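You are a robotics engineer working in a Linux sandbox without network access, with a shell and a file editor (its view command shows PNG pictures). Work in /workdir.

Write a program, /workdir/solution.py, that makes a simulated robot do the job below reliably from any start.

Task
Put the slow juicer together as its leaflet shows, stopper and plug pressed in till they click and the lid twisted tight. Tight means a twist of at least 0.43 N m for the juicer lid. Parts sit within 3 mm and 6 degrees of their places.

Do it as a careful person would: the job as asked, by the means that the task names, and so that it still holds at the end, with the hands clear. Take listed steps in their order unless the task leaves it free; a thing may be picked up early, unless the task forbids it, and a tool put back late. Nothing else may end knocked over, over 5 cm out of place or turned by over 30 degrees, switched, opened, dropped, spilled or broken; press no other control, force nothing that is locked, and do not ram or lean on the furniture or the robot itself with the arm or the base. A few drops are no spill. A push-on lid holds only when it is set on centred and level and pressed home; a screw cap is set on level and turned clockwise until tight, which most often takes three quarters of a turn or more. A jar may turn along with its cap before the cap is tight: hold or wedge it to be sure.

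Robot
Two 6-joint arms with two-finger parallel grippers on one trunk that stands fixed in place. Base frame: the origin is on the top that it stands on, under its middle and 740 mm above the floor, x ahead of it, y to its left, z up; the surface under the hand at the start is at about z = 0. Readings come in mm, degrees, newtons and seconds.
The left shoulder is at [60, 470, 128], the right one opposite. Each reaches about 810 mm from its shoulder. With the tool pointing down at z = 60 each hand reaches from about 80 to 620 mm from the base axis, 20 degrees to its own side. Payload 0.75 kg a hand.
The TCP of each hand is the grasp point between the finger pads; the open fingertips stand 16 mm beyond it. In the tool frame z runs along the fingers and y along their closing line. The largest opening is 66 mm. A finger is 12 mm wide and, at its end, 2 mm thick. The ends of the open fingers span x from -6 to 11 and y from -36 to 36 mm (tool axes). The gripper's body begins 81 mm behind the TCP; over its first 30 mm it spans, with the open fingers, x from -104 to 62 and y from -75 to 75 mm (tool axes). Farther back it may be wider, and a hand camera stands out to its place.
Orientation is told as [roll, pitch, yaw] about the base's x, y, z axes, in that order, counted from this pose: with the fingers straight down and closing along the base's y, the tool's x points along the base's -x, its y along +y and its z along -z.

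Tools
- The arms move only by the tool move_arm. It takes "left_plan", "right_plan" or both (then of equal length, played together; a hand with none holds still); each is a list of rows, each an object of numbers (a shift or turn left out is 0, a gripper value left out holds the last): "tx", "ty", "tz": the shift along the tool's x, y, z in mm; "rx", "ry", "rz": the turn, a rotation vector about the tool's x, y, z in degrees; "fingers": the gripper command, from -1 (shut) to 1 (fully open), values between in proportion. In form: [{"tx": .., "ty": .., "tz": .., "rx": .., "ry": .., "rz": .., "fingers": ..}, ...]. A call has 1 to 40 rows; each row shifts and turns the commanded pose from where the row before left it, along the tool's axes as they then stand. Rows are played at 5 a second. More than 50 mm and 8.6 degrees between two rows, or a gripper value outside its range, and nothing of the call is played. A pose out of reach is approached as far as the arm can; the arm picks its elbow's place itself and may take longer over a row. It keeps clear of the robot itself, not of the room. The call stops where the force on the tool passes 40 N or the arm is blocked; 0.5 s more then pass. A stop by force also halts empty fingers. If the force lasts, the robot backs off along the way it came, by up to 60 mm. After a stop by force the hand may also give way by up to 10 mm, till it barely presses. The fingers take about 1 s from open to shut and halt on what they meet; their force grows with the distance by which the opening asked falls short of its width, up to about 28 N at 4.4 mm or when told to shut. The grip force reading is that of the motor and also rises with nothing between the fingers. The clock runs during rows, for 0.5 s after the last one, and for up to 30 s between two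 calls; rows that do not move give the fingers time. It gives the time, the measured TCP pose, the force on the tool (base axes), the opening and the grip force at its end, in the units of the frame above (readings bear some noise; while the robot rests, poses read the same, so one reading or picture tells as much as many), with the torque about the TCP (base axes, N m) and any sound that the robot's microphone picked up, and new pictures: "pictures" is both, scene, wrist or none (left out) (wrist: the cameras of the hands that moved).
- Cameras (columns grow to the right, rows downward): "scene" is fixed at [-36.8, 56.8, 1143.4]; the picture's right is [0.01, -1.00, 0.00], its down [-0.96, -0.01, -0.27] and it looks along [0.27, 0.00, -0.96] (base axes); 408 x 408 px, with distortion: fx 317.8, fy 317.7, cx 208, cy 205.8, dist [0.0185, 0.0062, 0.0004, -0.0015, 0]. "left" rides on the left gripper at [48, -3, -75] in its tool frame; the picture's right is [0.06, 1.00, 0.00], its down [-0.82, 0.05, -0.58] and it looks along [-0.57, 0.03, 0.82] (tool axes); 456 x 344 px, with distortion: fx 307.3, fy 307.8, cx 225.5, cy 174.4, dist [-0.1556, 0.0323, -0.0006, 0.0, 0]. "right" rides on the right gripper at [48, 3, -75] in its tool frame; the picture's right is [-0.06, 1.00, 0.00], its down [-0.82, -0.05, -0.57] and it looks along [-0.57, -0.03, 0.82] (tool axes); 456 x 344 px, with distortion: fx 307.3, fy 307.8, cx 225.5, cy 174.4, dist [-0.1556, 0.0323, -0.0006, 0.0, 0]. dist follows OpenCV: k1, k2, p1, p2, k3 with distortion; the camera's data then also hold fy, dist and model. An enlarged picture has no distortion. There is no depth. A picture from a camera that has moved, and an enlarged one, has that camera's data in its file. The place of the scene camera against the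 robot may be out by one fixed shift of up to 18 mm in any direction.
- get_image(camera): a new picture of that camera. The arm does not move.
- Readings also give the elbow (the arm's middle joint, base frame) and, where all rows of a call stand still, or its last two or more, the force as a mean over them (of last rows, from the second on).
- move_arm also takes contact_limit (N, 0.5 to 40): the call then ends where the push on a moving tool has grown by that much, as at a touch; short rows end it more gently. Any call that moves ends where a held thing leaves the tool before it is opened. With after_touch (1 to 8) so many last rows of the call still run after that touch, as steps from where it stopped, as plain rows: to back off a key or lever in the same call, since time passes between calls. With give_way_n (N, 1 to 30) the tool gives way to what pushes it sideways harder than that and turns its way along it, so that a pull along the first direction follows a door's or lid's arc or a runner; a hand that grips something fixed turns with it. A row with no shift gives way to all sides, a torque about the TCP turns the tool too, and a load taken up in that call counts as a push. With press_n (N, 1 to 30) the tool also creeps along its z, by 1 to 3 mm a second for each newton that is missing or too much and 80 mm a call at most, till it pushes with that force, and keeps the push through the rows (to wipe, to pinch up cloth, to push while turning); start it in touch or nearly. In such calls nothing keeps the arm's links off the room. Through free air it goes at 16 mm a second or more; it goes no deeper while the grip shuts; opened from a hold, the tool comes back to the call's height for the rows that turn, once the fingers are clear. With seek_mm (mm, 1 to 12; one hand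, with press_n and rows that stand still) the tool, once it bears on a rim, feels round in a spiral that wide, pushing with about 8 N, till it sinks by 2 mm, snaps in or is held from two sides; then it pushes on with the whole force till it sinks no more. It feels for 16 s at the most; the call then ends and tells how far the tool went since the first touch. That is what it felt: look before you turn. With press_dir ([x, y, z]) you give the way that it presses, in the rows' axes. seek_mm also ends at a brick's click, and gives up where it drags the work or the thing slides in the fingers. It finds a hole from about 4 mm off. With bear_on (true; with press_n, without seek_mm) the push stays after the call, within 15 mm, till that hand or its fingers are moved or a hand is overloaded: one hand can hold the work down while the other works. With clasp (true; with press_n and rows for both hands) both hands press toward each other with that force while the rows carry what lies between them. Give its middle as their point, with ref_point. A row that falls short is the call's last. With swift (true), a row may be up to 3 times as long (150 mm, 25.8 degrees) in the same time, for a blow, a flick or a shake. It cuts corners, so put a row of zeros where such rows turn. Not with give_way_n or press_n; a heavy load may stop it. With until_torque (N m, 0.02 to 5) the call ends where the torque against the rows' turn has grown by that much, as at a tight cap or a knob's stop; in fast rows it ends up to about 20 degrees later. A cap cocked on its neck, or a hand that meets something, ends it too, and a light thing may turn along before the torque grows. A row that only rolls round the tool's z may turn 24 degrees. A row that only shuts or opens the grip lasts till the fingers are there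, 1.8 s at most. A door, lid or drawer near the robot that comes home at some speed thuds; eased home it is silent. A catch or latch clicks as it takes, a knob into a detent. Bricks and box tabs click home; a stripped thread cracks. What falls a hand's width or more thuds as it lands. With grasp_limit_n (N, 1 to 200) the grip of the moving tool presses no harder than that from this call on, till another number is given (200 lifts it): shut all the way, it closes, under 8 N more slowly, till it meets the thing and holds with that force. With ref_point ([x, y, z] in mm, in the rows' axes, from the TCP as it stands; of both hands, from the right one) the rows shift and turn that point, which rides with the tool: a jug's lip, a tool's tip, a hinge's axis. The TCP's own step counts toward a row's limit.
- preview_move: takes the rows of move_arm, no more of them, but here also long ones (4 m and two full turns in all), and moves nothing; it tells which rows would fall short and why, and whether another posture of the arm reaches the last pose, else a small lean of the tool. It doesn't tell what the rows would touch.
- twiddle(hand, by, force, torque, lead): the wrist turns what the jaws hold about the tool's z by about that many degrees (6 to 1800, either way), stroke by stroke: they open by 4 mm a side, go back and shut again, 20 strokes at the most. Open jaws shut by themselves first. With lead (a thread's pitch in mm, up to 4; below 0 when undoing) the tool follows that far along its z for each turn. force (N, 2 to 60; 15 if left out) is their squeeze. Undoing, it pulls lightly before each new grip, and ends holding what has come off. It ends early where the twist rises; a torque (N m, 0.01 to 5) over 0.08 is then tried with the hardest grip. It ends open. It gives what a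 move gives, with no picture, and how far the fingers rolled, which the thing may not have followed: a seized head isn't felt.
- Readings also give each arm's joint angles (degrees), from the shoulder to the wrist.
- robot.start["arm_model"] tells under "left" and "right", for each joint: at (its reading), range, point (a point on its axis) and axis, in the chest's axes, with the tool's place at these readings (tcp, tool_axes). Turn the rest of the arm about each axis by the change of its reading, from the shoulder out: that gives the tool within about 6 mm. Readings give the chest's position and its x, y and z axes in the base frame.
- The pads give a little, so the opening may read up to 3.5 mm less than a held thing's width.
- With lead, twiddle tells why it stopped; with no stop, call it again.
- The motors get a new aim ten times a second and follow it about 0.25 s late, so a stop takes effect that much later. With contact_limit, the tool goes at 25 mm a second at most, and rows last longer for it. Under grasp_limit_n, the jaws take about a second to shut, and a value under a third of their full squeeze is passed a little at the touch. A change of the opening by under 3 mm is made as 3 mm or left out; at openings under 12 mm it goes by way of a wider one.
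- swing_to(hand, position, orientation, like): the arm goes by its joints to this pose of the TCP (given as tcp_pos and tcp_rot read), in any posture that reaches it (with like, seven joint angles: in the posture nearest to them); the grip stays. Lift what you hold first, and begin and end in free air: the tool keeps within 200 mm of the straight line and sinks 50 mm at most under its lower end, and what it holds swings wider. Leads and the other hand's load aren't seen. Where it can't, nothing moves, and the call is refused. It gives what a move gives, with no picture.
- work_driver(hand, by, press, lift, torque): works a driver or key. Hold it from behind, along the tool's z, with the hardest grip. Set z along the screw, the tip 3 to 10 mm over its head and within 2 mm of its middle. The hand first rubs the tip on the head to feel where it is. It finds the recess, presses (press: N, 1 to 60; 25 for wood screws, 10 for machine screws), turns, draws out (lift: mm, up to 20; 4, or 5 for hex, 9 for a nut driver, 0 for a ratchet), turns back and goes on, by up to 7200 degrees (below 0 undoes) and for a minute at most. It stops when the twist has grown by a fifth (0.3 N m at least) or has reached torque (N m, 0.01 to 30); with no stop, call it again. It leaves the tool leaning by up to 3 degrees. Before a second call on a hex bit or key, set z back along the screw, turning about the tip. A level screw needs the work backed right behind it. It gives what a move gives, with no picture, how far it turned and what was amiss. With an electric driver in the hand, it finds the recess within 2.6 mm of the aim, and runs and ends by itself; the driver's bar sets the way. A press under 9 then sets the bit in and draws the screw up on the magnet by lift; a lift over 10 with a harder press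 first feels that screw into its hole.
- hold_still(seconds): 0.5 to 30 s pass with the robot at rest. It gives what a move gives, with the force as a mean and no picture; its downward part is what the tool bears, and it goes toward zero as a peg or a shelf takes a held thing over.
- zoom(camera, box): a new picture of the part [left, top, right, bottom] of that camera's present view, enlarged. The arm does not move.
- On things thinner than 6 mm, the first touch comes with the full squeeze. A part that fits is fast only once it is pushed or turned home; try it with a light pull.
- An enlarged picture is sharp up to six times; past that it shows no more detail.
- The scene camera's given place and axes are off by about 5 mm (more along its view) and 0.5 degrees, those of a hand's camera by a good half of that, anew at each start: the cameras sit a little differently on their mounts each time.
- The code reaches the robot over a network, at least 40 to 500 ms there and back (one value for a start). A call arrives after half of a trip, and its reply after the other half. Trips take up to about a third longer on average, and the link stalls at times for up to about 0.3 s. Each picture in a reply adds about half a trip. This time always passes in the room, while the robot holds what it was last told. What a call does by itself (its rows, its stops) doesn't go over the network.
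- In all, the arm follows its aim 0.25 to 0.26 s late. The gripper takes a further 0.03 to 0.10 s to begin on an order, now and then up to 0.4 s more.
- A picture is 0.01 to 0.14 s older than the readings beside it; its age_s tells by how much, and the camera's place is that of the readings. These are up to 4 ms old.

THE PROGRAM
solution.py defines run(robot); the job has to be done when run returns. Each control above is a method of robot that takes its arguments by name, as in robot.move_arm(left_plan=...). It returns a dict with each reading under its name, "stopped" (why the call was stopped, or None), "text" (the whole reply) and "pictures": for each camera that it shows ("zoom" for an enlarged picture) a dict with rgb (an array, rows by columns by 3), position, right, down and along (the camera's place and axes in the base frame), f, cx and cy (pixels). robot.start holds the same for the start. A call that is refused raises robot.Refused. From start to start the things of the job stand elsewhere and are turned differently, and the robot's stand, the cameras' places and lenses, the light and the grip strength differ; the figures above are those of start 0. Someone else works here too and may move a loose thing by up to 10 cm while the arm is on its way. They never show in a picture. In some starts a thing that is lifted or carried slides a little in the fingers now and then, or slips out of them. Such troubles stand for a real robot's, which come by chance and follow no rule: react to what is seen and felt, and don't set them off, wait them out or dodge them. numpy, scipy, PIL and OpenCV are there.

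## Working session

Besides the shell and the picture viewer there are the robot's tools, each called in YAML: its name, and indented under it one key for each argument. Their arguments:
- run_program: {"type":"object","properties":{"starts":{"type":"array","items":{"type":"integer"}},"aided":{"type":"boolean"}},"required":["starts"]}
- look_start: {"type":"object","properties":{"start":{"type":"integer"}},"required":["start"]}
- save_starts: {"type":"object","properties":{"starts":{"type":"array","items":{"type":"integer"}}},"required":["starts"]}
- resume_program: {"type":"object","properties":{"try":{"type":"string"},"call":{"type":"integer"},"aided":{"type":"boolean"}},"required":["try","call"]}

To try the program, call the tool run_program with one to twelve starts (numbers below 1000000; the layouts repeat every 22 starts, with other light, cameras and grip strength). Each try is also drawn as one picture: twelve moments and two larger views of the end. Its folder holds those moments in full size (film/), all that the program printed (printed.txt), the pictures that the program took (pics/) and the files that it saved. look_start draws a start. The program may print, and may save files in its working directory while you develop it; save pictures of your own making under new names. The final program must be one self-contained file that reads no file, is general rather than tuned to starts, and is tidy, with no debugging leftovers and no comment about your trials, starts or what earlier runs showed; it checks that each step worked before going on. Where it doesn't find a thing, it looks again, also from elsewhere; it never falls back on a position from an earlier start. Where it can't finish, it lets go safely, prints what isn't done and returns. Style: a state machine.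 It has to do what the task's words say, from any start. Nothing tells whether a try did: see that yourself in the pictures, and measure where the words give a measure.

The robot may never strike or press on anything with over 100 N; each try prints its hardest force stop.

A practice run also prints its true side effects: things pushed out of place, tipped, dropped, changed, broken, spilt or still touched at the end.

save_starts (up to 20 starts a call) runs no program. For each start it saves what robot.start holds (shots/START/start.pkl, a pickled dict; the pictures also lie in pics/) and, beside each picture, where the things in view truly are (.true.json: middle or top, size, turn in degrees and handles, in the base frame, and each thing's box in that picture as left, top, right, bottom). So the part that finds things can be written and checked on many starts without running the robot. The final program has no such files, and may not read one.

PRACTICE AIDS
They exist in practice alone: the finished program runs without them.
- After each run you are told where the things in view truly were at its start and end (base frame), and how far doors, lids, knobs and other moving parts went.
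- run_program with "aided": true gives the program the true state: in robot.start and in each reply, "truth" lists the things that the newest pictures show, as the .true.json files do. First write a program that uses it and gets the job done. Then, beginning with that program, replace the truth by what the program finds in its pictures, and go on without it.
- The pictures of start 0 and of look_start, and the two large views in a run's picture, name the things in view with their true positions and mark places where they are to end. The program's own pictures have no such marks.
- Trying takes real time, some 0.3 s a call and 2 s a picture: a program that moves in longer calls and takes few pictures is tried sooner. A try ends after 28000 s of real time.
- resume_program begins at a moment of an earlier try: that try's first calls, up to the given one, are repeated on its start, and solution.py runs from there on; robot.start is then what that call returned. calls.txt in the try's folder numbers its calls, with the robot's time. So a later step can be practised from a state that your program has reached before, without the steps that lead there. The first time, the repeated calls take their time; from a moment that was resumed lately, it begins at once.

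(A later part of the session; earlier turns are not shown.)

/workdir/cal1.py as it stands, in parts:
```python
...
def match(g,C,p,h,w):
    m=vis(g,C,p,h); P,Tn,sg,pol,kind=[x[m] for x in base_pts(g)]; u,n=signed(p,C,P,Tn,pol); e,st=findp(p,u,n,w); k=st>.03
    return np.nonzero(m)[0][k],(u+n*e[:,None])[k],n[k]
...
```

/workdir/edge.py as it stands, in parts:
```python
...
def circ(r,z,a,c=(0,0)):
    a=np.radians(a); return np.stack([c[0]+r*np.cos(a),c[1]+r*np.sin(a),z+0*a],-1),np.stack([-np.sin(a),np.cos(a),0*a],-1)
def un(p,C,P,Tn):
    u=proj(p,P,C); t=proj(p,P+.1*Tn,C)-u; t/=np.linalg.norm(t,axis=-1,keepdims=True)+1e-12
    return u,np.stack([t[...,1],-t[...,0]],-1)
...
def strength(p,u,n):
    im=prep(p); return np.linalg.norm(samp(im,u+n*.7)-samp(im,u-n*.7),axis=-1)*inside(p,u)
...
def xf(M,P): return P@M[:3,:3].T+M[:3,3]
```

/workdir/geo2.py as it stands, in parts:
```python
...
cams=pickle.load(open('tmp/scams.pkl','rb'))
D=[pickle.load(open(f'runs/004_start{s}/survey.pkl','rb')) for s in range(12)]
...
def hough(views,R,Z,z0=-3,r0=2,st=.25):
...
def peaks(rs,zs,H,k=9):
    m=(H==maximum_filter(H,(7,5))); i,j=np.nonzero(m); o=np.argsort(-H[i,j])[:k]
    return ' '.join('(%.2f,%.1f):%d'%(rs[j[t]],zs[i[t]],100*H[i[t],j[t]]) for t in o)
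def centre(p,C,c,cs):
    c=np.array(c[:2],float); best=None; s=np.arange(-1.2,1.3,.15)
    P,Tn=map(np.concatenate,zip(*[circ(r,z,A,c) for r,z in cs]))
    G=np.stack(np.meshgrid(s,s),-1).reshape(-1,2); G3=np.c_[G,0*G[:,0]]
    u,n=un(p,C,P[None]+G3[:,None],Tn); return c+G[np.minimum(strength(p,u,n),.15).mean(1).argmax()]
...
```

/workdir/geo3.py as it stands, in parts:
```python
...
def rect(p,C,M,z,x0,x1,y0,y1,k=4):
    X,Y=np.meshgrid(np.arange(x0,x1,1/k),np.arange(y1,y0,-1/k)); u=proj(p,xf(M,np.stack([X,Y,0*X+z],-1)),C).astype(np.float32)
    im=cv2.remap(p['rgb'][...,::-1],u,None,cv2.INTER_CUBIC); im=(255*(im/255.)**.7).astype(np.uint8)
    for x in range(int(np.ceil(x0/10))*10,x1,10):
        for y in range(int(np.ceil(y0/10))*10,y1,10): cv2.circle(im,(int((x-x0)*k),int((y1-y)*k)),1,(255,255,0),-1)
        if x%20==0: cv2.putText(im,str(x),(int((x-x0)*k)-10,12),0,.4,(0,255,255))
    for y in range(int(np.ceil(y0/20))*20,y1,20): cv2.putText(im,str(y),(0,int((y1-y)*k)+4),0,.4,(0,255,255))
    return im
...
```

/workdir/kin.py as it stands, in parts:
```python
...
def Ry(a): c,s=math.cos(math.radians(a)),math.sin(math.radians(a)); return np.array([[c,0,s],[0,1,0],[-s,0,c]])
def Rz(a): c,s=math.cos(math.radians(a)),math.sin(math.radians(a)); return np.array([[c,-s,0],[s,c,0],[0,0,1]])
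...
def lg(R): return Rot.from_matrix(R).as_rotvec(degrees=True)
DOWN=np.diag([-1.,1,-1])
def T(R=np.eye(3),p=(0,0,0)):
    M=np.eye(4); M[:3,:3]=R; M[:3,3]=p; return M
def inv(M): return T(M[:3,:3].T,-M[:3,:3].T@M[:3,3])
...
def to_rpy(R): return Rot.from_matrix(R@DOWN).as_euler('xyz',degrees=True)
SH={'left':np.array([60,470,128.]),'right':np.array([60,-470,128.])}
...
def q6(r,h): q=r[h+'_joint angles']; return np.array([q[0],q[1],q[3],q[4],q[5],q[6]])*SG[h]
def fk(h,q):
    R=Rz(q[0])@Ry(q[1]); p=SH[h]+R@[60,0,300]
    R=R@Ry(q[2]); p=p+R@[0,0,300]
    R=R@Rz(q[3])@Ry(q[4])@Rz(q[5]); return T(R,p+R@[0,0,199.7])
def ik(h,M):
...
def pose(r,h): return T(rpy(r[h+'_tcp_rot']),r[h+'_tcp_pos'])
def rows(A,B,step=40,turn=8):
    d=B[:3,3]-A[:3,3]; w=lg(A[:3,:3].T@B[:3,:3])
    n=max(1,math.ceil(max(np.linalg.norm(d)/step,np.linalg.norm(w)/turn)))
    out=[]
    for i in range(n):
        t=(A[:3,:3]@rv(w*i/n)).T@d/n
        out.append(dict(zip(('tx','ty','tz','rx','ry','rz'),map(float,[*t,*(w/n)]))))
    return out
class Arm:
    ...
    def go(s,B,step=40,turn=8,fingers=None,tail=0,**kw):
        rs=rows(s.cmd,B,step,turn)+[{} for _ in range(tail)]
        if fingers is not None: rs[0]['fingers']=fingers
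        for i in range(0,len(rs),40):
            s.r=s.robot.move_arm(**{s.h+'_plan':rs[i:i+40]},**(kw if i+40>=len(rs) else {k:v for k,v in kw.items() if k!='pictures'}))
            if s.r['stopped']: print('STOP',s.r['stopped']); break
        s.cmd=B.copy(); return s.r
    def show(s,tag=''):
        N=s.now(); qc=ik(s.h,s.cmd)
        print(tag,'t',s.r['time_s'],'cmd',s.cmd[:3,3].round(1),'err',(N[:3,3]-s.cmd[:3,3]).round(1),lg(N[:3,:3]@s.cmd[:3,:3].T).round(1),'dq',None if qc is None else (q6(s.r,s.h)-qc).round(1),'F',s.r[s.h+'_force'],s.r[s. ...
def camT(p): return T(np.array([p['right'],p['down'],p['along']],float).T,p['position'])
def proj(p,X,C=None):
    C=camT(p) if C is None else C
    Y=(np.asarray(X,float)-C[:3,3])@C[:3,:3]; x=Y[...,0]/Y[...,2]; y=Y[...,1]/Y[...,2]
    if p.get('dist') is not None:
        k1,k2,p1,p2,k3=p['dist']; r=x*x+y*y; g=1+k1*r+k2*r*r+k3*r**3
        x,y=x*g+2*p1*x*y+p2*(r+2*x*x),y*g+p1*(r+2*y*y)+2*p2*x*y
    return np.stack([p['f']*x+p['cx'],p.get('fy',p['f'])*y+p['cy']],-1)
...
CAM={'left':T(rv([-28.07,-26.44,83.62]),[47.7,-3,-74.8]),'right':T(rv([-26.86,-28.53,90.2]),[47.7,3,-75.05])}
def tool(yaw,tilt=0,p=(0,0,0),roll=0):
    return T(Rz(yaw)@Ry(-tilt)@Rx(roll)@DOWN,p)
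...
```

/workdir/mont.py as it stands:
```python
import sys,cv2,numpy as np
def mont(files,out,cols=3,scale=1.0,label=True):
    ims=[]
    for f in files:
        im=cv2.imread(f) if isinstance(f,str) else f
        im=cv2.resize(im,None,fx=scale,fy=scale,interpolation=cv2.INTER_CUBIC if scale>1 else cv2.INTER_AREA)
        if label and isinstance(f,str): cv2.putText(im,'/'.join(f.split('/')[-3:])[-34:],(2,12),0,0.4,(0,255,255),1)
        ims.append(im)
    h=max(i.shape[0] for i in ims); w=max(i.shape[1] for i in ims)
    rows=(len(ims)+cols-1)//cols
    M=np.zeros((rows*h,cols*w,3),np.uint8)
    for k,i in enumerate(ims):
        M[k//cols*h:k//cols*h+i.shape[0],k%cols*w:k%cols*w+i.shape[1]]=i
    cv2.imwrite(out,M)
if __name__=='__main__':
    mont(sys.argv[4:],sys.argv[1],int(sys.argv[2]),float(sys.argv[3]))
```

```bash
cd /workdir; cat > cal3.py <<'EOF'
from edge import *
recs=pickle.load(open('tmp/recs2.pkl','rb'))
def frames(h,q):
    F=[]; M=T(Rz(q[0]),SH[h]); F.append(M); M=M@T(Ry(q[1])); F.append(M); M=M@T(Ry(q[2]),[60,0,300]); F.append(M); M=M@T(Rz(q[3]),[0,0,300]); F.append(M)
    M=M@T(Ry(q[4])); F.append(M); M=M@T(Rz(q[5])); F.append(M); F.append(M@T(p=[0,0,199.7])); return F
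AX=[2,1,1,2,1,2]
def twist(F,o,w): return np.r_[np.cross(np.radians(w),F[-1][:3,3]-o),w]
def feats(h,q,r,cmd):
    F=frames(h,q); J=[twist(F,F[j][:3,3],F[j][:3,AX[j]]) for j in range(6)]; out={}
    ms=[(1,.8,[20,0,200]),(2,.32,[0,0,100]),(3,.41,[0,0,-50]),(4,.12,[0,0,40]),(5,.65,[-10,0,110])]
    tq=[sum(m*9.81e-3*np.cross(xf(F[k],np.array(c,float))-F[j][:3,3],[0,0,-1])@F[j][:3,AX[j]] for k,m,c in ms if k>=j) for j in range(6)]
    for j in range(6): out['o%d'%j]=J[j]
    for j in range(1,6): out['g%d'%j]=J[j]*tq[j]
    for j in range(1,6): out['b%d'%j]=J[j]*np.tanh(tq[j]/.1)
    for j in range(6): out['s%d'%j]=J[j]*(q[j]-[0,30,60,0,80,0][j])/100
    for j in range(6): out['h%d'%j]=J[j]*np.sin(np.radians(q[j])); out['k%d'%j]=J[j]*np.cos(np.radians(q[j]))
    qc=ik(h,cmd)
    for j in range(6): out['d%d'%j]=J[j]*(np.clip((qc[j]-q[j])/.3,-1,1))
    C=F[-1]@CAM[h]
    for k in range(3):
        out['ct%d'%k]=np.r_[C[:3,k],0,0,0]; out['cr%d'%k]=twist(F,C[:3,3],C[:3,k]); out['wt%d'%k]=np.eye(6)[k]; out['wr%d'%k]=twist(F,SH[h],np.eye(3)[k])
    out['l1']=np.r_[F[1][:3,2],0,0,0]; out['l2']=np.r_[F[2][:3,2],0,0,0]
    for j in (1,2,3,4): out['x%d'%j]=twist(F,F[j][:3,3],F[j][:3,0])
    return out
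def run(groups,verbose=False):
  for f in sorted({x['f'] for x in recs}):
    for h in ('right','left'):
        X=[x for x in recs if x['f']==f and x['h']==h and ik(h,pose(x['r'],h)) is not None]; X=[x for i,x in enumerate(X) if not(10<i<22 or 37<i<49)]; A=[];y=[]
        for x in X:
            q=q6(x['r'],h); N=pose(x['r'],h); Tt=x['B']@x['C']@inv(camT(x['p']))@N; ft=feats(h,q,x['r'],x['cmd']); ks=[k for k in ft if k.rstrip('012345') in groups]
            A.append(np.array([ft[k] for k in ks]).T); y.append(np.r_[Tt[:3,3]-N[:3,3],lg(Tt[:3,:3]@N[:3,:3].T)])
        A=np.array(A); y=np.array(y); w=np.array([1,1,1,4,4,4.])*np.ones((len(y),1))
        for it in range(4):
            Aw=(A*w[...,None]).reshape(-1,len(ks)); c=np.linalg.solve(Aw.T@Aw+.02*np.eye(len(ks)),Aw.T@(y*w).ravel()); e=y-A@c; w=np.array([1,1,1,4,4,4.])/np.sqrt(1+(np.linalg.norm(e*[1,1,1,4,4,4],axis=1,keepdims=True)/2)**2)
        print(' ',f[-14:-8],h,1.48*np.median(abs(e),0),' '.join('%s %.2f'%z for z in zip(ks,c)) if verbose else '')
if __name__=='__main__':
  B=['o','ct','cr','wt','wr']
  for g in ([],['g'],['b'],['s'],['g','b'],['g','s'],['g','h','k'],['g','d'],['g','l','x']):
    print(g); run(B+g)
  run(B+['g','b','d'],True)
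EOF
python3 cal3.py
```

```text
[]
  start2 right [0.25 0.26 0.25 0.07 0.05 0.11] 
  start2 left [0.7  0.29 0.43 0.1  0.1  0.21] 
  start5 right [0.26 0.23 0.17 0.07 0.05 0.06] 
  start5 left [0.34 0.29 0.27 0.06 0.07 0.07] 
['g']
  start2 right [0.27 0.25 0.22 0.07 0.04 0.11] 
  start2 left [0.69 0.29 0.41 0.09 0.1  0.2 ] 
  start5 right [0.33 0.23 0.19 0.07 0.05 0.06] 
  start5 left [0.3  0.29 0.25 0.06 0.08 0.07] 
['b']
  start2 right [0.25 0.26 0.23 0.06 0.05 0.1 ] 
  start2 left [0.71 0.31 0.42 0.09 0.11 0.2 ] 
  start5 right [0.31 0.22 0.16 0.06 0.05 0.06] 
  start5 left [0.3  0.27 0.27 0.06 0.08 0.07] 
['s']
  start2 right [0.24 0.23 0.21 0.06 0.05 0.09] 
  start2 left [0.7  0.43 0.41 0.09 0.1  0.16] 
  start5 right [0.32 0.21 0.16 0.06 0.05 0.06] 
  start5 left [0.3  0.27 0.26 0.06 0.08 0.06] 
['g', 'b']
  start2 right [0.27 0.25 0.22 0.07 0.04 0.1 ] 
  start2 left [0.64 0.28 0.41 0.09 0.11 0.19] 
  start5 right [0.34 0.21 0.17 0.06 0.05 0.06] 
  start5 left [0.3  0.25 0.24 0.06 0.07 0.06] 
['g', 's']
  start2 right [0.26 0.24 0.19 0.07 0.06 0.08] 
  start2 left [0.69 0.39 0.4  0.09 0.11 0.16] 
  start5 right [0.29 0.2  0.22 0.07 0.05 0.05] 
  start5 left [0.3  0.25 0.3  0.06 0.07 0.06] 
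['g', 'h', 'k']
  start2 right [0.21 0.25 0.17 0.07 0.05 0.08] 
  start2 left [0.72 0.3  0.39 0.09 0.1  0.16] 
  start5 right [0.3  0.19 0.18 0.06 0.05 0.05] 
  start5 left [0.29 0.29 0.29 0.06 0.08 0.07] 
['g', 'd']
  start2 right [0.25 0.23 0.21 0.06 0.04 0.1 ] 
  start2 left [0.66 0.3  0.38 0.1  0.11 0.2 ] 
  start5 right [0.31 0.21 0.15 0.06 0.05 0.06] 
  start5 left [0.27 0.28 0.25 0.06 0.08 0.08] 
['g', 'l', 'x']
  start2 right [0.24 0.24 0.24 0.05 0.06 0.1 ] 
  start2 left [0.64 0.26 0.43 0.09 0.1  0.16] 
  start5 right [0.34 0.2  0.21 0.07 0.05 0.06] 
  start5 left [0.28 0.24 0.26 0.05 0.07 0.07] 
  start2 right [0.25 0.23 0.21 0.07 0.05 0.09] o0 0.35 o1 -0.53 o2 -0.38 o3 -1.77 o4 -1.33 o5 0.70 g1 -0.00 g2 0.12 g3 -0.25 g4 -0.11 g5 -0.10 b1 -0.19 b2 -0.38 b3 -0.01 b4 -0.01 b5 0.19 d0 -0.00 d1 -0.00 d2 -0.01 d3 -0.00 d4 -0.01 d5 0.00 ct0 0.96 cr0 0.01 wt0 -4.78 wr0 -0.38 ct1 2.16 cr1 0.05 wt1 0.22 wr1 0.81 ct2 -4.22 cr2 -0.09 wt2 -1.56 wr2 0.35
  start2 left [0.63 0.28 0.38 0.1  0.12 0.19] o0 -0.39 o1 0.22 o2 -0.13 o3 2.73 o4 1.78 o5 1.92 g1 -0.03 g2 -0.06 g3 -1.00 g4 -0.13 g5 -0.15 b1 0.22 b2 -0.13 b3 0.08 b4 0.07 b5 0.33 d0 0.01 d1 -0.01 d2 0.00 d3 -0.00 d4 -0.00 d5 -0.01 ct0 1.07 cr0 -0.05 wt0 4.89 wr0 0.57 ct1 2.15 cr1 -0.87 wt1 -3.20 wr1 0.27 ct2 3.92 cr2 0.66 wt2 -0.94 wr2 -0.39
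  start5 right [0.29 0.19 0.15 0.06 0.05 0.07] o0 -0.30 o1 0.24 o2 -0.19 o3 1.01 o4 1.26 o5 -3.35 g1 -0.01 g2 0.07 g3 -0.43 g4 -0.22 g5 -0.05 b1 0.05 b2 -0.19 b3 -0.02 b4 0.01 b5 0.12 d0 -0.01 d1 -0.01 d2 -0.01 d3 -0.01 d4 -0.01 d5 -0.00 ct0 -2.57 cr0 0.33 wt0 3.47 wr0 -0.30 ct1 -0.54 cr1 0.76 wt1 -0.29 wr1 -0.25 ct2 2.54 cr2 -0.95 wt2 -1.84 wr2 -0.30
  start5 left [0.27 0.27 0.25 0.06 0.08 0.07] o0 -0.43 o1 -0.05 o2 0.06 o3 1.38 o4 -0.80 o5 -0.25 g1 0.02 g2 -0.05 g3 0.81 g4 0.38 g5 0.02 b1 -0.05 b2 0.06 b3 -0.10 b4 0.09 b5 0.03 d0 0.00 d1 0.01 d2 0.02 d3 0.01 d4 0.01 d5 -0.00 ct0 0.17 cr0 -0.07 wt0 1.76 wr0 0.35 ct1 -0.33 cr1 0.18 wt1 2.08 wr1 -0.08 ct2 0.49 cr2 -0.36 wt2 2.02 wr2 -0.43
```

```bash
cd /workdir
sed -i 's/np.sqrt(p\[.rgb.\].astype(np.float32)\/255+.02)/p["rgb"].astype(np.float32)\/255/' edge.py; python3 cal2.py 2>&1 | head -1; python3 cal3.py | head -5
cat > geo4.py <<'EOF'
from geo3 import *
d=pickle.load(open('runs/005_start0/views.pkl','rb')); ims=[]
for i,Rm in ((0,np.array([[0,0,1],[1,0,0],[0,1,0]])),(1,np.array([[0,0,1],[1,0,0],[0,1,0]])),(2,np.array([[1,0,0],[0,0,-1],[0,1,0]]))):
    r,p=d['grip'][i]; M=pose(r,'right')@T(Rm.astype(float)); w=(-85,85) if i<2 else (-125,80)
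    ims.append(rect(p,cams[0],M,0,*w,-190,30,k=3))
cv2.imwrite('tmp/a.png',np.hstack(ims))
# drum
for cx,R in ((-78,16),(78,20),(-76,16),(76,20)):
    V=[]
    for s,dd in enumerate(D):
        t=dd['truth']['juicer drum']; e=Rz(t['yaw'])[:2,0]; p=dd['z']['juicer drum']; c=np.array(t['centre'][:2])
        c=centre(p,cams[s],c-0*e,[(58,50),(7.5,5)]); V.append((p,cams[s],c+cx*e,A))
    rs,zs,H=hough(V,R,40,z0=5); print(cx,peaks(rs,zs,H.mean(0),4))
EOF
python3 geo4.py
```

```text
{'ri': 58.59, 'ro': 64.0, 'z0': 103.81, 'z1': 112.65, 'rx': 131.97, 'rri': 36.52, 'rro': 39.01, 'rz0': 11.38, 'rz1': 15.36, 'ea': 86.53, 'eb': 66.69, 'tz': 10.8, 'ta': 86.0, 'tb': 66.0} -0.32722552273494965 0.13932237960009697 [0.36 0.24 0.11 0.04 0.07 0.03]
[]
  start2 right [0.32 0.26 0.26 0.06 0.05 0.12] 
  start2 left [0.66 0.26 0.43 0.07 0.1  0.18] 
  start5 right [0.32 0.22 0.19 0.07 0.05 0.07] 
  start5 left [0.31 0.24 0.23 0.06 0.06 0.08] 
top (65.25,109.5):32 (57.50,108.5):32 (64.00,113.5):31 (61.75,97.0):31 (59.00,113.5):30 (4.00,138.5):29 
 (59.00,114.0):37 (64.00,105.0):37 (3.50,137.0):33 (5.50,104.0):28 (68.25,89.5):27 (67.50,87.5):27 (67.75,71.0):26 (70.00,79.0):26 
 (63.75,114.0):37 (58.75,105.5):36 (5.50,134.5):30 (53.00,120.0):27 (49.50,129.0):25 (72.25,92.0):24 (59.00,113.5):23 (70.25,76.0):23
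-78 (7.50,21.5):35 (11.25,23.0):31 (9.00,18.0):29 (11.25,14.0):26
78 (11.75,21.5):27 (13.25,18.0):27 (13.75,26.0):26 (15.75,23.0):25
-76 (9.25,20.5):28 (11.25,16.0):24 (6.75,23.0):24 (12.50,13.5):23
76 (18.75,16.5):24 (14.75,23.5):24 (16.25,11.5):23 (13.00,22.0):23
```

View /workdir/tmp/a.png

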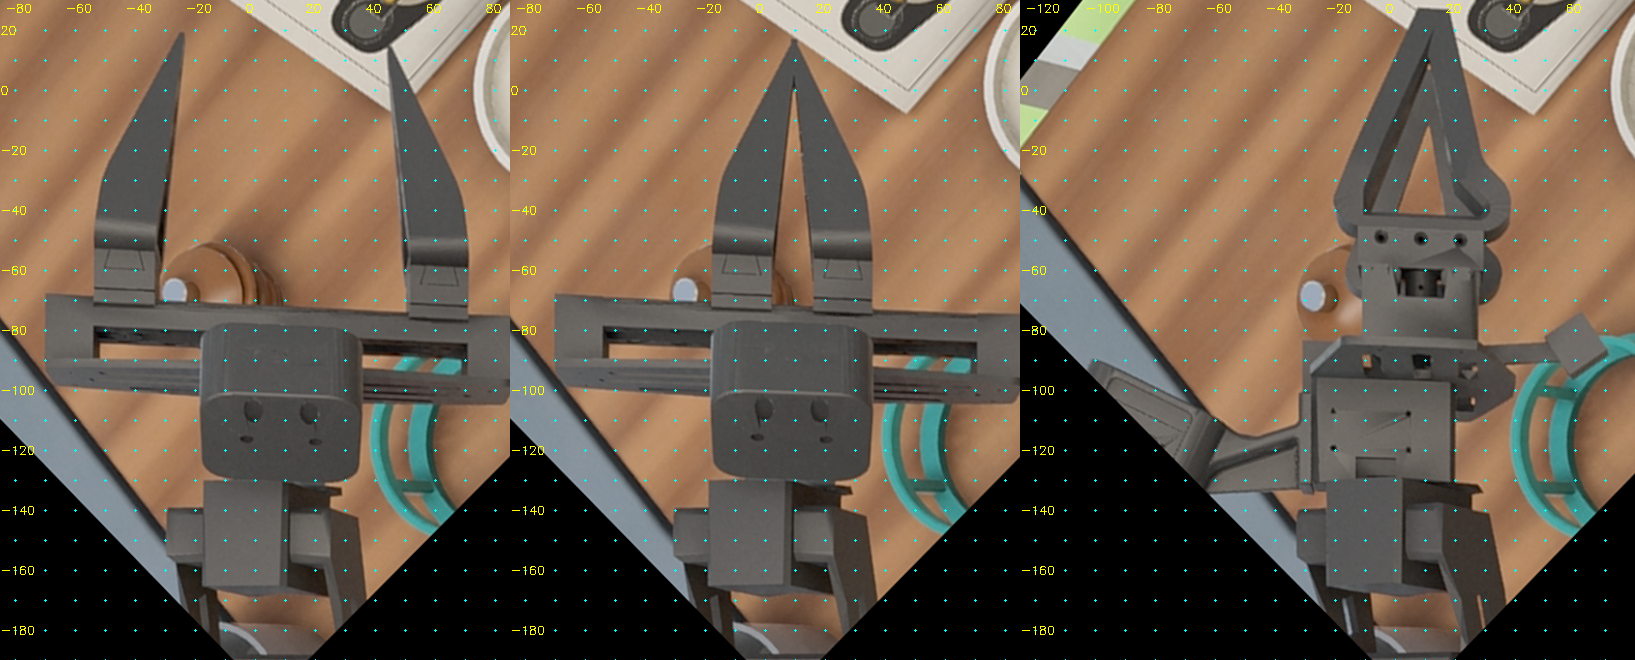

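```bash
cd /workdir
sed -i 's/p\["rgb"\].astype(np.float32)\/255/(p["rgb"].astype(np.float32)\/255)**2/' edge.py; sed -i 's/k=st>.03/k=st>.015/' cal1.py; python3 cal2.py 2>&1 | head -1; python3 cal3.py | head -5; sed -i 's/(p\["rgb"\].astype(np.float32)\/255)\*\*2/p["rgb"].astype(np.float32)\/255/' edge.py
cat > geo5.py <<'EOF'
from geo2 import *
V0=[]
for s,dd in enumerate(D):
    t=dd['truth']['juicer drum']; e=Rz(t['yaw'])[:2,0]; p=dd['z']['juicer drum']; V0.append((p,cams[s],centre(p,cams[s],t['centre'],[(58,50),(7.5,5)]),e))
for cx in (-79,-78.5,-78,-77.5,80,81,82,83):
    rs,zs,H=hough([(p,C,c+cx*e,A) for p,C,c,e in V0],19,30,z0=10,r0=5); print(cx,peaks(rs,zs,H.mean(0),3))
# spout edges: lines along X at (y,z), ends
for x0,x1 in ((-112,-94),(100,114)):
  ys=np.arange(-22,22,.25); zs=np.arange(-2,26,.5); H=np.zeros((len(zs),len(ys)))
  for p,C,c,e in V0:
    M=T(np.array([[e[0],-e[1],0],[e[1],e[0],0],[0,0,1]]),[*c,0]); X,Y,Z=np.meshgrid(np.linspace(x0,x1,8),ys,zs,indexing='ij')
    u,n=un(p,C,xf(M,np.stack([X,Y,Z],-1)),M[:3,0]); H+=strength(p,u,n).mean(0).T
  print(peaks(ys,zs,H/12*3,5))
# leaflet corners
im=[cv2.resize(D[s]['scene']['rgb'][...,::-1],None,fx=2,fy=2) for s in (1,4,7,2)]
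for k,(s,c) in enumerate(((1,(634,-70)),(4,(634,-70)),(7,(688,-57)),(2,(684,-70)))):
    for y in (-205,205):
        for x,z in ((-97,0),(0,266),(97,0)):
            u=proj(D[s]['scene'],[c[0]+x,c[1]+y,z],cams[s])*2; cv2.circle(im[k],(int(u[0]),int(u[1])),3,(0,0,255),-1)
    for c,r,z in (((0,0),45,0),((0,0),45,40),((60,-470),100,0),((60,-470),60,80),((0,0),20,300),((0,0),20,500)):
        for u in proj(D[s]['scene'],circ(r,z,A[::3],c)[0],cams[s])*2: cv2.circle(im[k],(int(u[0]),int(u[1])),1,(0,255,255),-1)
mont(im,'tmp/a.png',2,.9)
EOF
python3 geo5.py
cat > solution.py <<'EOF'
import sys; sys.path.insert(0,'/workdir')
from kin import *
np.set_printoptions(suppress=True,precision=2,linewidth=200)
def run(robot):
    out=[]
    for h,M in (('right',tool(50,0,[320,-90,200])),('left',tool(-60,25,[320,-50,200]))):
        A=Arm(robot,h); home=T(DOWN,[300,470 if h=='left' else -470,300]); A.go(home); U=M.copy(); U[2,3]+=40; A.go(U)
        r=robot.swing_to(hand=h,position=[float(v) for v in M[:3,3]],orientation=[float(v) for v in to_rpy(M[:3,:3])]); A.r=r; A.cmd=M.copy(); A.show('swing')
        q=ik(h,M); out.append((h,'swing',q,r))
        for k in [0,.4,.8,1.2,1.6,2,2,1.6,1.2,.8,.4,0,-.4,-.8,-1.2,-1.6,-1.6,-1.6,-1.2,-.8,-.4,0,.4,.8,1.2,4,4,4,0,0,0]:
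            r=A.go(fk(h,q+k)); out.append((h,k,q+k,r))
        for st in (4,-4):
          for per in (1,2):
            A.go(fk(h,q+st)); rs=[]; c=A.cmd
            for a in np.array([-1.5,1.2,-.95,.75,-.6,.45,-.3,.15,0])*np.sign(st):
                B=fk(h,q+a*np.array([.7,1,1,1,1,1])); rs+=rows(c,B,45,8.5)+[{}]*(per-1); c=B
            A.r=r=robot.move_arm(**{h+'_plan':rs}); A.cmd=c; A.show('dither')
        A.go(home)
    pickle.dump(out,open('fr.pkl','wb'))
EOF
```

```text
{'ri': 58.66, 'ro': 64.0, 'z0': 103.59, 'z1': 112.71, 'rx': 132.07, 'rri': 36.54, 'rro': 39.09, 'rz0': 11.58, 'rz1': 15.24, 'ea': 86.56, 'eb': 66.75, 'tz': 10.89, 'ta': 86.0, 'tb': 66.0} -0.1398327672588396 0.11845040414228854 [0.35 0.24 0.11 0.04 0.06 0.03]
[]
  start2 right [0.43 0.28 0.28 0.08 0.08 0.15] 
  start2 left [0.65 0.28 0.33 0.07 0.11 0.15] 
  start5 right [0.29 0.2  0.22 0.08 0.07 0.07] 
  start5 left [0.25 0.21 0.23 0.06 0.06 0.08] 
-79 (7.75,21.5):30 (9.25,17.5):28 (11.25,22.5):26
-78.5 (7.75,21.5):33 (11.25,22.5):30 (9.25,18.0):28
-78 (7.50,21.5):35 (11.25,23.0):31 (9.00,18.0):29
-77.5 (7.75,22.0):34 (9.00,18.5):30 (11.25,23.0):29
80 (11.75,22.0):28 (13.00,18.5):28 (15.25,23.0):26
81 (13.75,23.0):27 (14.75,15.5):23 (10.75,22.5):23
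82 (13.00,23.0):24 (14.25,24.0):24 (16.75,13.0):23
83 (15.00,22.0):23 (16.50,17.5):23 (17.50,15.0):23
(13.00,10.0):39 (-9.00,8.0):38 (10.50,15.5):38 (-10.75,-2.0):31 (-3.75,0.5):27
(16.75,13.0):50 (-16.50,13.0):41 (-19.25,6.5):40 (-19.00,19.5):40 (-11.50,6.0):31
```

View /workdir/tmp/a.png

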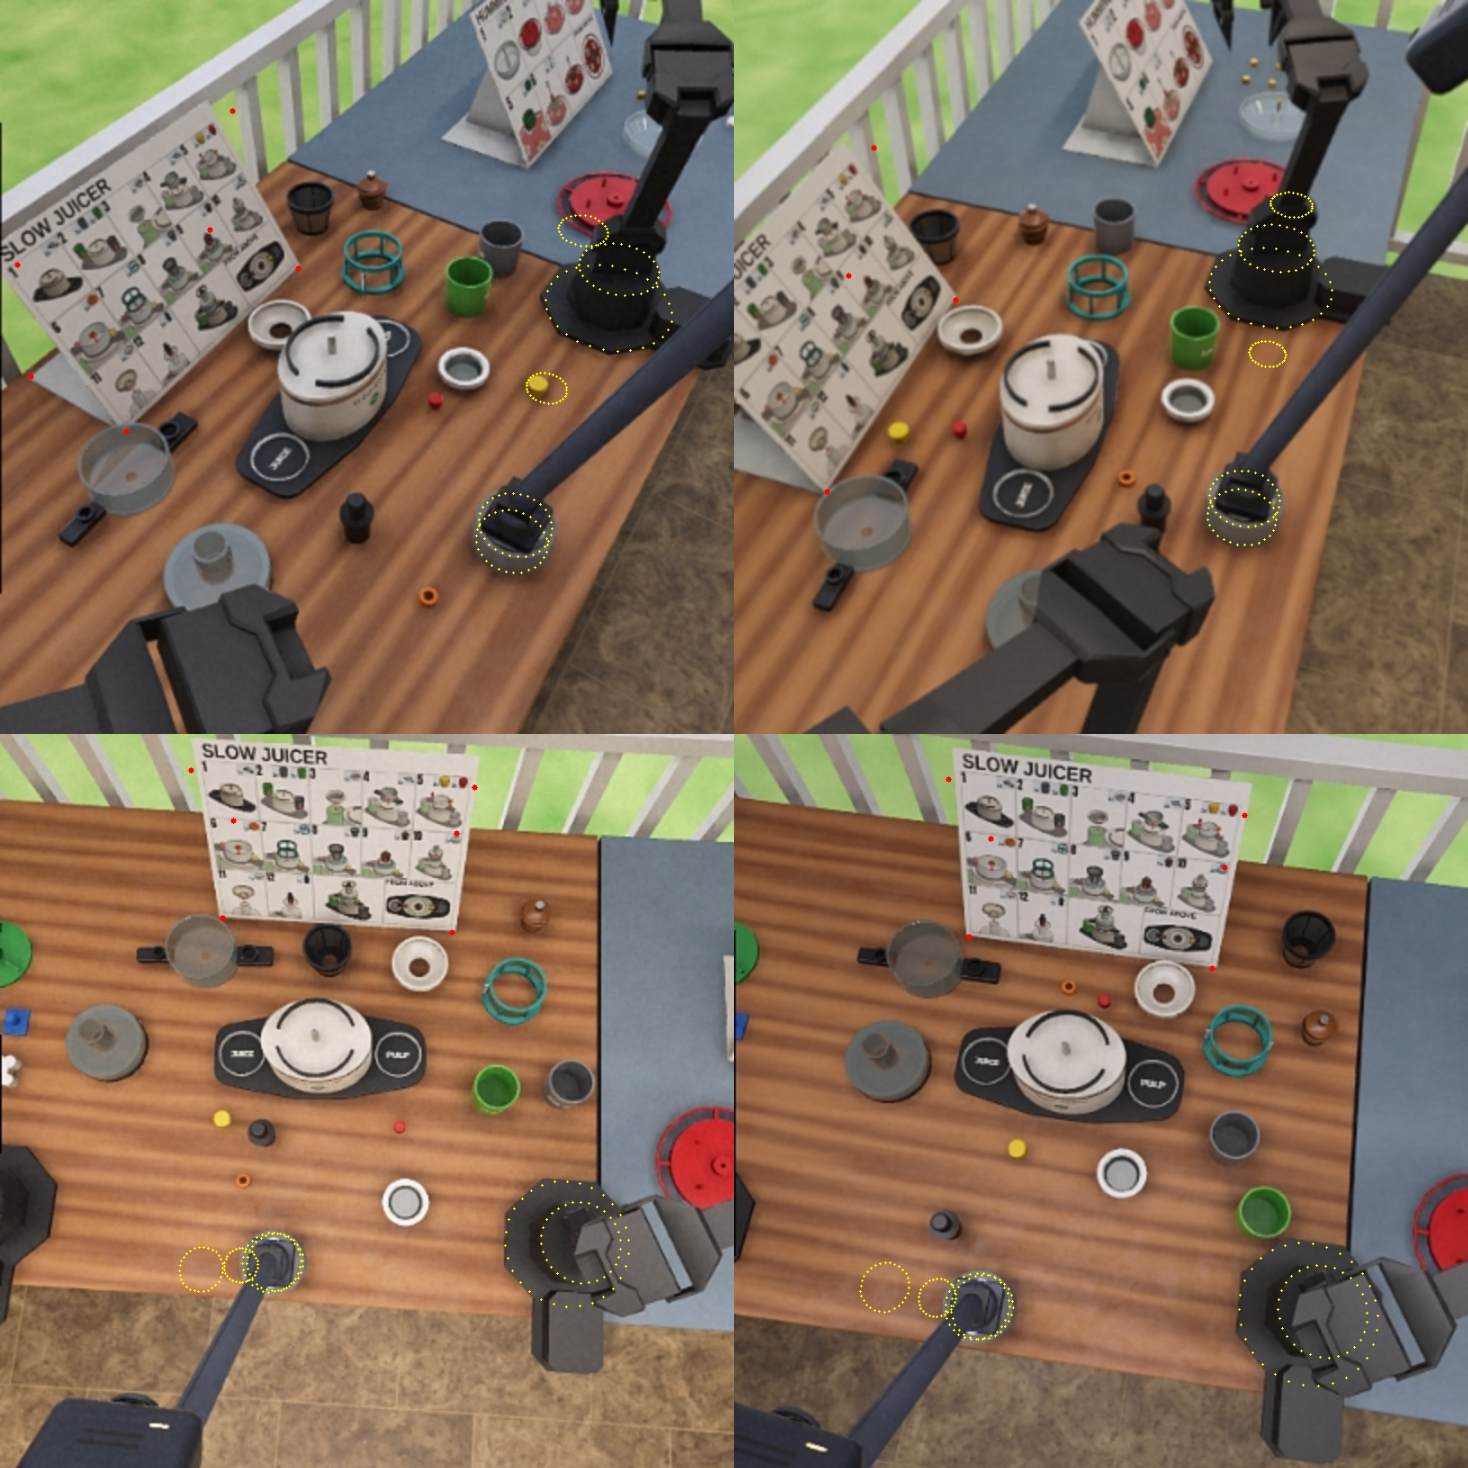

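run_program:
  starts: [2]

```text
start 2: the program ran to its end; ended at 108 s after 86 calls; force stops 0; side effects: none; picture: runs/007_start2/film.png
truly, at the start (base frame, mm): juicer base middle [370.0, -70.0, 69.0], turned -90.0 degrees; juice cup middle [185.0, -383.0, 35.0], turned 1.0 degrees; pulp cup middle [291.0, -330.0, 35.0], turned 14.0 degrees; foam sieve middle [221.0, -174.0, 12.0], turned -157.0 degrees; juicer drum middle [525.0, 190.0, 25.0], turned -90.0 degrees; shaft seal middle [518.0, -45.0, 5.0], turned -54.0 degrees; wiper cage middle [457.0, -325.0, 28.0], turned -94.0 degrees; juice strainer middle [636.0, -415.0, 33.0], turned 118.0 degrees; juicer auger middle [493.0, -447.0, 35.0], turned -176.0 degrees; feed hopper middle [525.0, -200.0, 18.0], turned -90.0 degrees; food pusher middle [104.0, 69.0, 40.0], turned -53.0 degrees; drip stopper middle [498.0, -106.0, 11.0], turned 148.0 degrees; pulp plug middle [237.0, -11.0, 11.0], turned -87.0 degrees; juicer lid middle [346.0, 214.0, 46.0], turned 169.0 degrees; locking bone middle [285.0, 480.0, 11.0], turned -90.0 degrees; puzzle slider middle [375.0, 480.0, 14.0], turned -90.0 degrees
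truly, at the end (base frame, mm): juicer base middle [370.0, -70.0, 69.0], turned -90.0 degrees; juice cup middle [185.0, -383.0, 35.0], turned 1.0 degrees; pulp cup middle [291.0, -330.0, 35.0], turned 14.0 degrees; foam sieve middle [221.0, -174.0, 12.0], turned -157.0 degrees; juicer drum middle [525.0, 190.0, 25.0], turned -90.0 degrees; shaft seal middle [518.0, -45.0, 5.0], turned -54.0 degrees; wiper cage middle [457.0, -325.0, 28.0], turned -94.0 degrees; juice strainer middle [636.0, -415.0, 33.0], turned 118.0 degrees; juicer auger middle [493.0, -447.0, 35.0], turned -176.0 degrees; feed hopper middle [525.0, -200.0, 18.0], turned -90.0 degrees; food pusher middle [104.0, 69.0, 40.0], turned -53.0 degrees; drip stopper middle [498.0, -106.0, 11.0], turned 148.0 degrees; pulp plug middle [237.0, -11.0, 11.0], turned -87.0 degrees; juicer lid middle [346.0, 214.0, 46.0], turned 169.0 degrees; locking bone middle [285.0, 480.0, 11.0], turned -90.0 degrees; puzzle slider middle [375.0, 480.0, 14.0], turned -90.0 degrees
swing t 4.4 cmd [320. -90. 200.] err [  0.5   2.1 -13.1] [-1.6  0.9  0. ] dq [ 0.2  1.9 -0.6 -0.2  0.4  0.2] F [8.4, 13.8, 6.1] [-0.26, 0.08, -0.05] 65.9
dither t 34.0 cmd [320. -90. 200.] err [ -0.1   0.4 -11.2] [-1.4  1.  -0.1] dq [-0.   1.4 -0.1  0.1  0.4  0.1] F [-0.9, 0.3, -0.5] [-0.19, 0.2, 0.0] 65.9
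dither t 39.9 cmd [320. -90. 200.] err [  0.3  -1.  -12.4] [-1.5  1.2 -0.1] dq [-0.1  1.4  0.2  0.1  0.3 -0.1] F [-6.4, -11.3, -8.0] [0.33, -0.13, 0.03] 65.9
dither t 43.9 cmd [320. -90. 200.] err [-0.4  0.4 -8.5] [-1.2  0.6 -0.1] dq [ 0.1  1.   0.  -0.1  0.2  0.1] F [6.0, 10.2, 6.8] [-0.23, 0.21, -0.01] 65.9
dither t 49.7 cmd [320. -90. 200.] err [ -0.7  -0.5 -10.4] [-1.2  0.9  0. ] dq [-0.   1.   0.4 -0.   0.1 -0.1] F [-7.6, -10.3, -6.8] [0.28, -0.14, 0.01] 65.9
swing t 57.5 cmd [320. -50. 200.] err [  2.5  -0.1 -16.9] [2.  0.4 0.2] dq [ 0.   1.8 -0.3  0.5  0.4  0. ] F [6.2, -11.9, 4.9] [0.27, 0.04, -0.03] 65.9
dither t 87.8 cmd [320. -50. 200.] err [ -0.4   0.6 -15.8] [1.6 0.9 0. ] dq [ 0.   1.2  0.5 -0.1  0.1  0. ] F [-4.9, 7.9, -3.9] [-0.27, -0.11, -0.01] 65.9
dither t 94.0 cmd [320. -50. 200.] err [ -0.9  -0.4 -18.7] [1.8 1.1 0.1] dq [-0.1  1.6  0.2 -0.1  0.3 -0.1] F [-0.1, -0.8, -0.3] [0.29, 0.08, 0.03] 65.9
dither t 98.4 cmd [320. -50. 200.] err [  1.1   2.5 -10.5] [1.2 0.6 0.1] dq [ 0.2  0.6  0.6 -0.   0.2  0.2] F [-6.1, 15.1, -5.1] [-0.12, -0.19, -0.03] 65.9
dither t 104.6 cmd [320. -50. 200.] err [  2.6   0.4 -19.5] [2.  0.8 0. ] dq [ 0.2  1.8  0.1 -0.   0.2  0.3] F [3.1, -5.8, 0.3] [0.03, 0.08, 0.0] 65.9
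```

```bash
cd /workdir; python3 - <<'EOF'
from cal3 import *
import glob
for h,k,qc,r in pickle.load(open(sorted(glob.glob('runs/*/fr.pkl'))[-1],'rb')):
    N=pose(r,h); q=ik(h,N); F=frames(h,q); f=np.array(r[h+'_force']); m=np.array(r[h+'_wrist_torque'])
    tau=[(np.cross(N[:3,3]-F[j][:3,3],f)/1e3+m)@F[j][:3,AX[j]] for j in range(6)]
    if h=='right' or k in (2,-1.6,4,0): print(h[0],k,'lead',qc-q,'tau',np.array(tau))
EOF
```

```text
r swing lead [-0.19 -1.82  0.3   0.22 -0.31 -0.18] tau [ 0.34 -1.61 -4.7   0.08 -2.92  0.05]
r 0 lead [-0.17 -1.85  0.07  0.09 -0.24 -0.26] tau [ 0.23 -1.33 -4.47  0.04 -2.85  0.03]
r 0.4 lead [ 0.09 -1.38 -0.05  0.25  0.23 -0.01] tau [ 0.04 -0.91 -3.11 -0.09 -2.33 -0.04]
r 0.8 lead [ 0.23 -1.01  0.32  0.06 -0.04  0.2 ] tau [-0.05 -1.3  -2.09 -0.13 -1.19 -0.06]
r 1.2 lead [ 0.09 -0.61  0.44  0.17  0.16  0.05] tau [-0.26 -2.03 -2.29 -0.2  -0.91 -0.01]
r 1.6 lead [ 0.04 -0.38  0.55  0.32  0.05  0.08] tau [-0.3  -2.26 -2.16 -0.21 -0.77 -0.01]
r 2 lead [ 0.12 -0.12  0.17  0.26  0.22  0.23] tau [-0.26 -2.3  -2.32 -0.18 -0.88 -0.05]
r 2 lead [ 0.11 -0.16  0.17  0.24  0.17  0.22] tau [-0.4  -2.   -1.99 -0.24 -0.74 -0.02]
r 1.6 lead [-0.14 -0.56 -0.36 -0.17 -0.31 -0.03] tau [0.33 0.51 2.31 0.19 1.53 0.01]
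r 1.2 lead [-0.31 -1.01 -0.71 -0.16  0.04 -0.25] tau [0.18 0.57 0.73 0.17 0.51 0.03]
r 0.8 lead [-0.22 -1.39 -0.27 -0.02 -0.37 -0.25] tau [0.   1.15 2.32 0.09 1.42 0.  ]
r 0.4 lead [-0.29 -1.76 -0.71 -0.11  0.01 -0.4 ] tau [ 0.15  1.04 -0.75  0.17 -0.98  0.04]
r 0 lead [-0.11 -2.19 -0.77 -0.34 -0.32 -0.22] tau [0.17 3.46 3.04 0.17 0.75 0.03]
r -0.4 lead [-0.18 -2.25 -0.98 -0.1  -0.11 -0.27] tau [ 0.5   2.75  1.22  0.27 -0.28 -0.03]
r -0.8 lead [-0.01 -2.3  -1.02 -0.18 -0.03 -0.09] tau [0.21 2.92 2.06 0.21 0.36 0.05]
r -1.2 lead [-0.03 -2.23 -0.92 -0.27 -0.13 -0.21] tau [ 0.29  2.68  1.19  0.27 -0.24  0.07]
r -1.6 lead [-0.21 -2.29 -1.13 -0.11 -0.29 -0.39] tau [0.56 3.13 2.16 0.39 0.37 0.04]
r -1.6 lead [-0.16 -2.3  -0.99 -0.1  -0.33 -0.33] tau [0.51 3.05 2.26 0.38 0.44 0.02]
r -1.6 lead [-0.17 -2.26 -0.89 -0.1  -0.36 -0.35] tau [-0.02  3.14  1.88  0.13  0.04  0.02]
r -1.2 lead [ 0.21 -1.79 -0.59  0.12  0.28  0.02] tau [-0.44 -0.62 -3.62 -0.36 -2.67 -0.06]
r -0.8 lead [ 0.05 -1.42 -0.13  0.3   0.26 -0.12] tau [-0.42 -0.78 -2.53 -0.28 -1.94 -0.04]
r -0.4 lead [ 0.22 -0.97  0.16  0.13 -0.04  0.04] tau [-0.56 -0.74 -0.6  -0.36 -0.33 -0.01]
r 0 lead [ 0.14 -0.6  -0.06  0.36  0.22 -0.05] tau [-0.18 -1.96 -2.94 -0.16 -1.53 -0.03]
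r 0.4 lead [ 0.21 -0.23 -0.13  0.08  0.39  0.1 ] tau [ 0.34 -2.23 -2.2   0.01 -0.81 -0.06]
r 0.8 lead [ 0.15 -0.09 -0.26  0.16  0.61  0.02] tau [-0.65 -1.68 -1.79 -0.4  -0.8  -0.01]
r 1.2 lead [ 0.08  0.12 -0.78  0.26  0.65 -0.05] tau [-0.18 -0.96 -0.11 -0.18  0.24 -0.03]
r 4 lead [ 0.05 -0.56  0.65  0.37  0.14  0.26] tau [-0.38 -1.79 -1.88 -0.22 -0.74 -0.02]
r 4 lead [ 0.05 -0.64  0.57  0.36  0.09  0.36] tau [-0.31 -1.6  -1.86 -0.17 -0.8  -0.02]
r 4 lead [ 0.04 -0.6   0.47  0.36  0.16  0.35] tau [-0.27 -1.86 -1.53 -0.15 -0.39  0.  ]
r 0 lead [-0.24 -2.8  -0.52 -0.2  -0.38 -0.54] tau [0.04 2.86 1.87 0.11 0.19 0.05]
r 0 lead [-0.22 -2.68 -0.6  -0.18 -0.22 -0.52] tau [ 0.08  2.85  1.81  0.1   0.16 -0.01]
r 0 lead [-0.21 -2.64 -0.58 -0.16 -0.18 -0.51] tau [0.08 2.71 1.6  0.15 0.08 0.04]
l 0 lead [-0.04 -1.74 -0.02 -0.06 -0.24  0.03] tau [-0.49 -0.3  -1.77 -0.07 -1.46  0.04]
l 2 lead [ 0.2  -0.3  -0.23  0.29  0.3   0.13] tau [-0.47 -2.31 -1.96 -0.22 -0.81 -0.06]
l 2 lead [ 0.17 -0.33 -0.26  0.31  0.25  0.1 ] tau [ 0.03 -1.98 -1.66 -0.04 -0.66 -0.06]
l 0 lead [-0.16 -2.37 -0.65 -0.2  -0.3  -0.09] tau [0.74 3.03 2.04 0.3  0.63 0.05]
l -1.6 lead [-0.13 -3.1  -0.38 -0.21 -0.26  0.01] tau [ 0.31  1.69 -1.02  0.15 -1.54 -0.03]
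l -1.6 lead [-0.15 -2.85 -0.49 -0.03  0.03 -0.1 ] tau [ 0.17  0.7  -2.26  0.11 -2.25 -0.01]
l -1.6 lead [-0.15 -2.88 -0.37 -0.03 -0.07 -0.1 ] tau [-0.08  0.66 -2.36  0.01 -2.33 -0.06]
l 0 lead [ 0.19 -1.24 -0.34 -0.02  0.28  0.04] tau [-0.38 -0.24 -0.32 -0.13 -0.33  0.  ]
l 4 lead [0.57 0.33 0.46 0.96 0.57 0.49] tau [-2.17 -5.96 -4.45 -1.06 -1.42 -0.19]
l 4 lead [0.57 0.39 0.37 0.96 0.61 0.49] tau [-1.25 -5.43 -4.23 -0.74 -1.39 -0.17]
l 4 lead [0.58 0.38 0.38 0.94 0.59 0.61] tau [-1.87 -5.43 -4.15 -0.93 -1.32 -0.21]
l 0 lead [-0.24 -2.19 -1.6  -0.06 -0.12 -0.1 ] tau [0.53 3.31 1.99 0.29 0.46 0.09]
l 0 lead [-0.27 -2.1  -1.63  0.04  0.03 -0.16] tau [0.96 3.65 1.98 0.38 0.27 0.06]
l 0 lead [-0.26 -2.06 -1.62  0.03  0.08 -0.15] tau [ 0.57  2.58  1.1   0.25 -0.    0.03]
```

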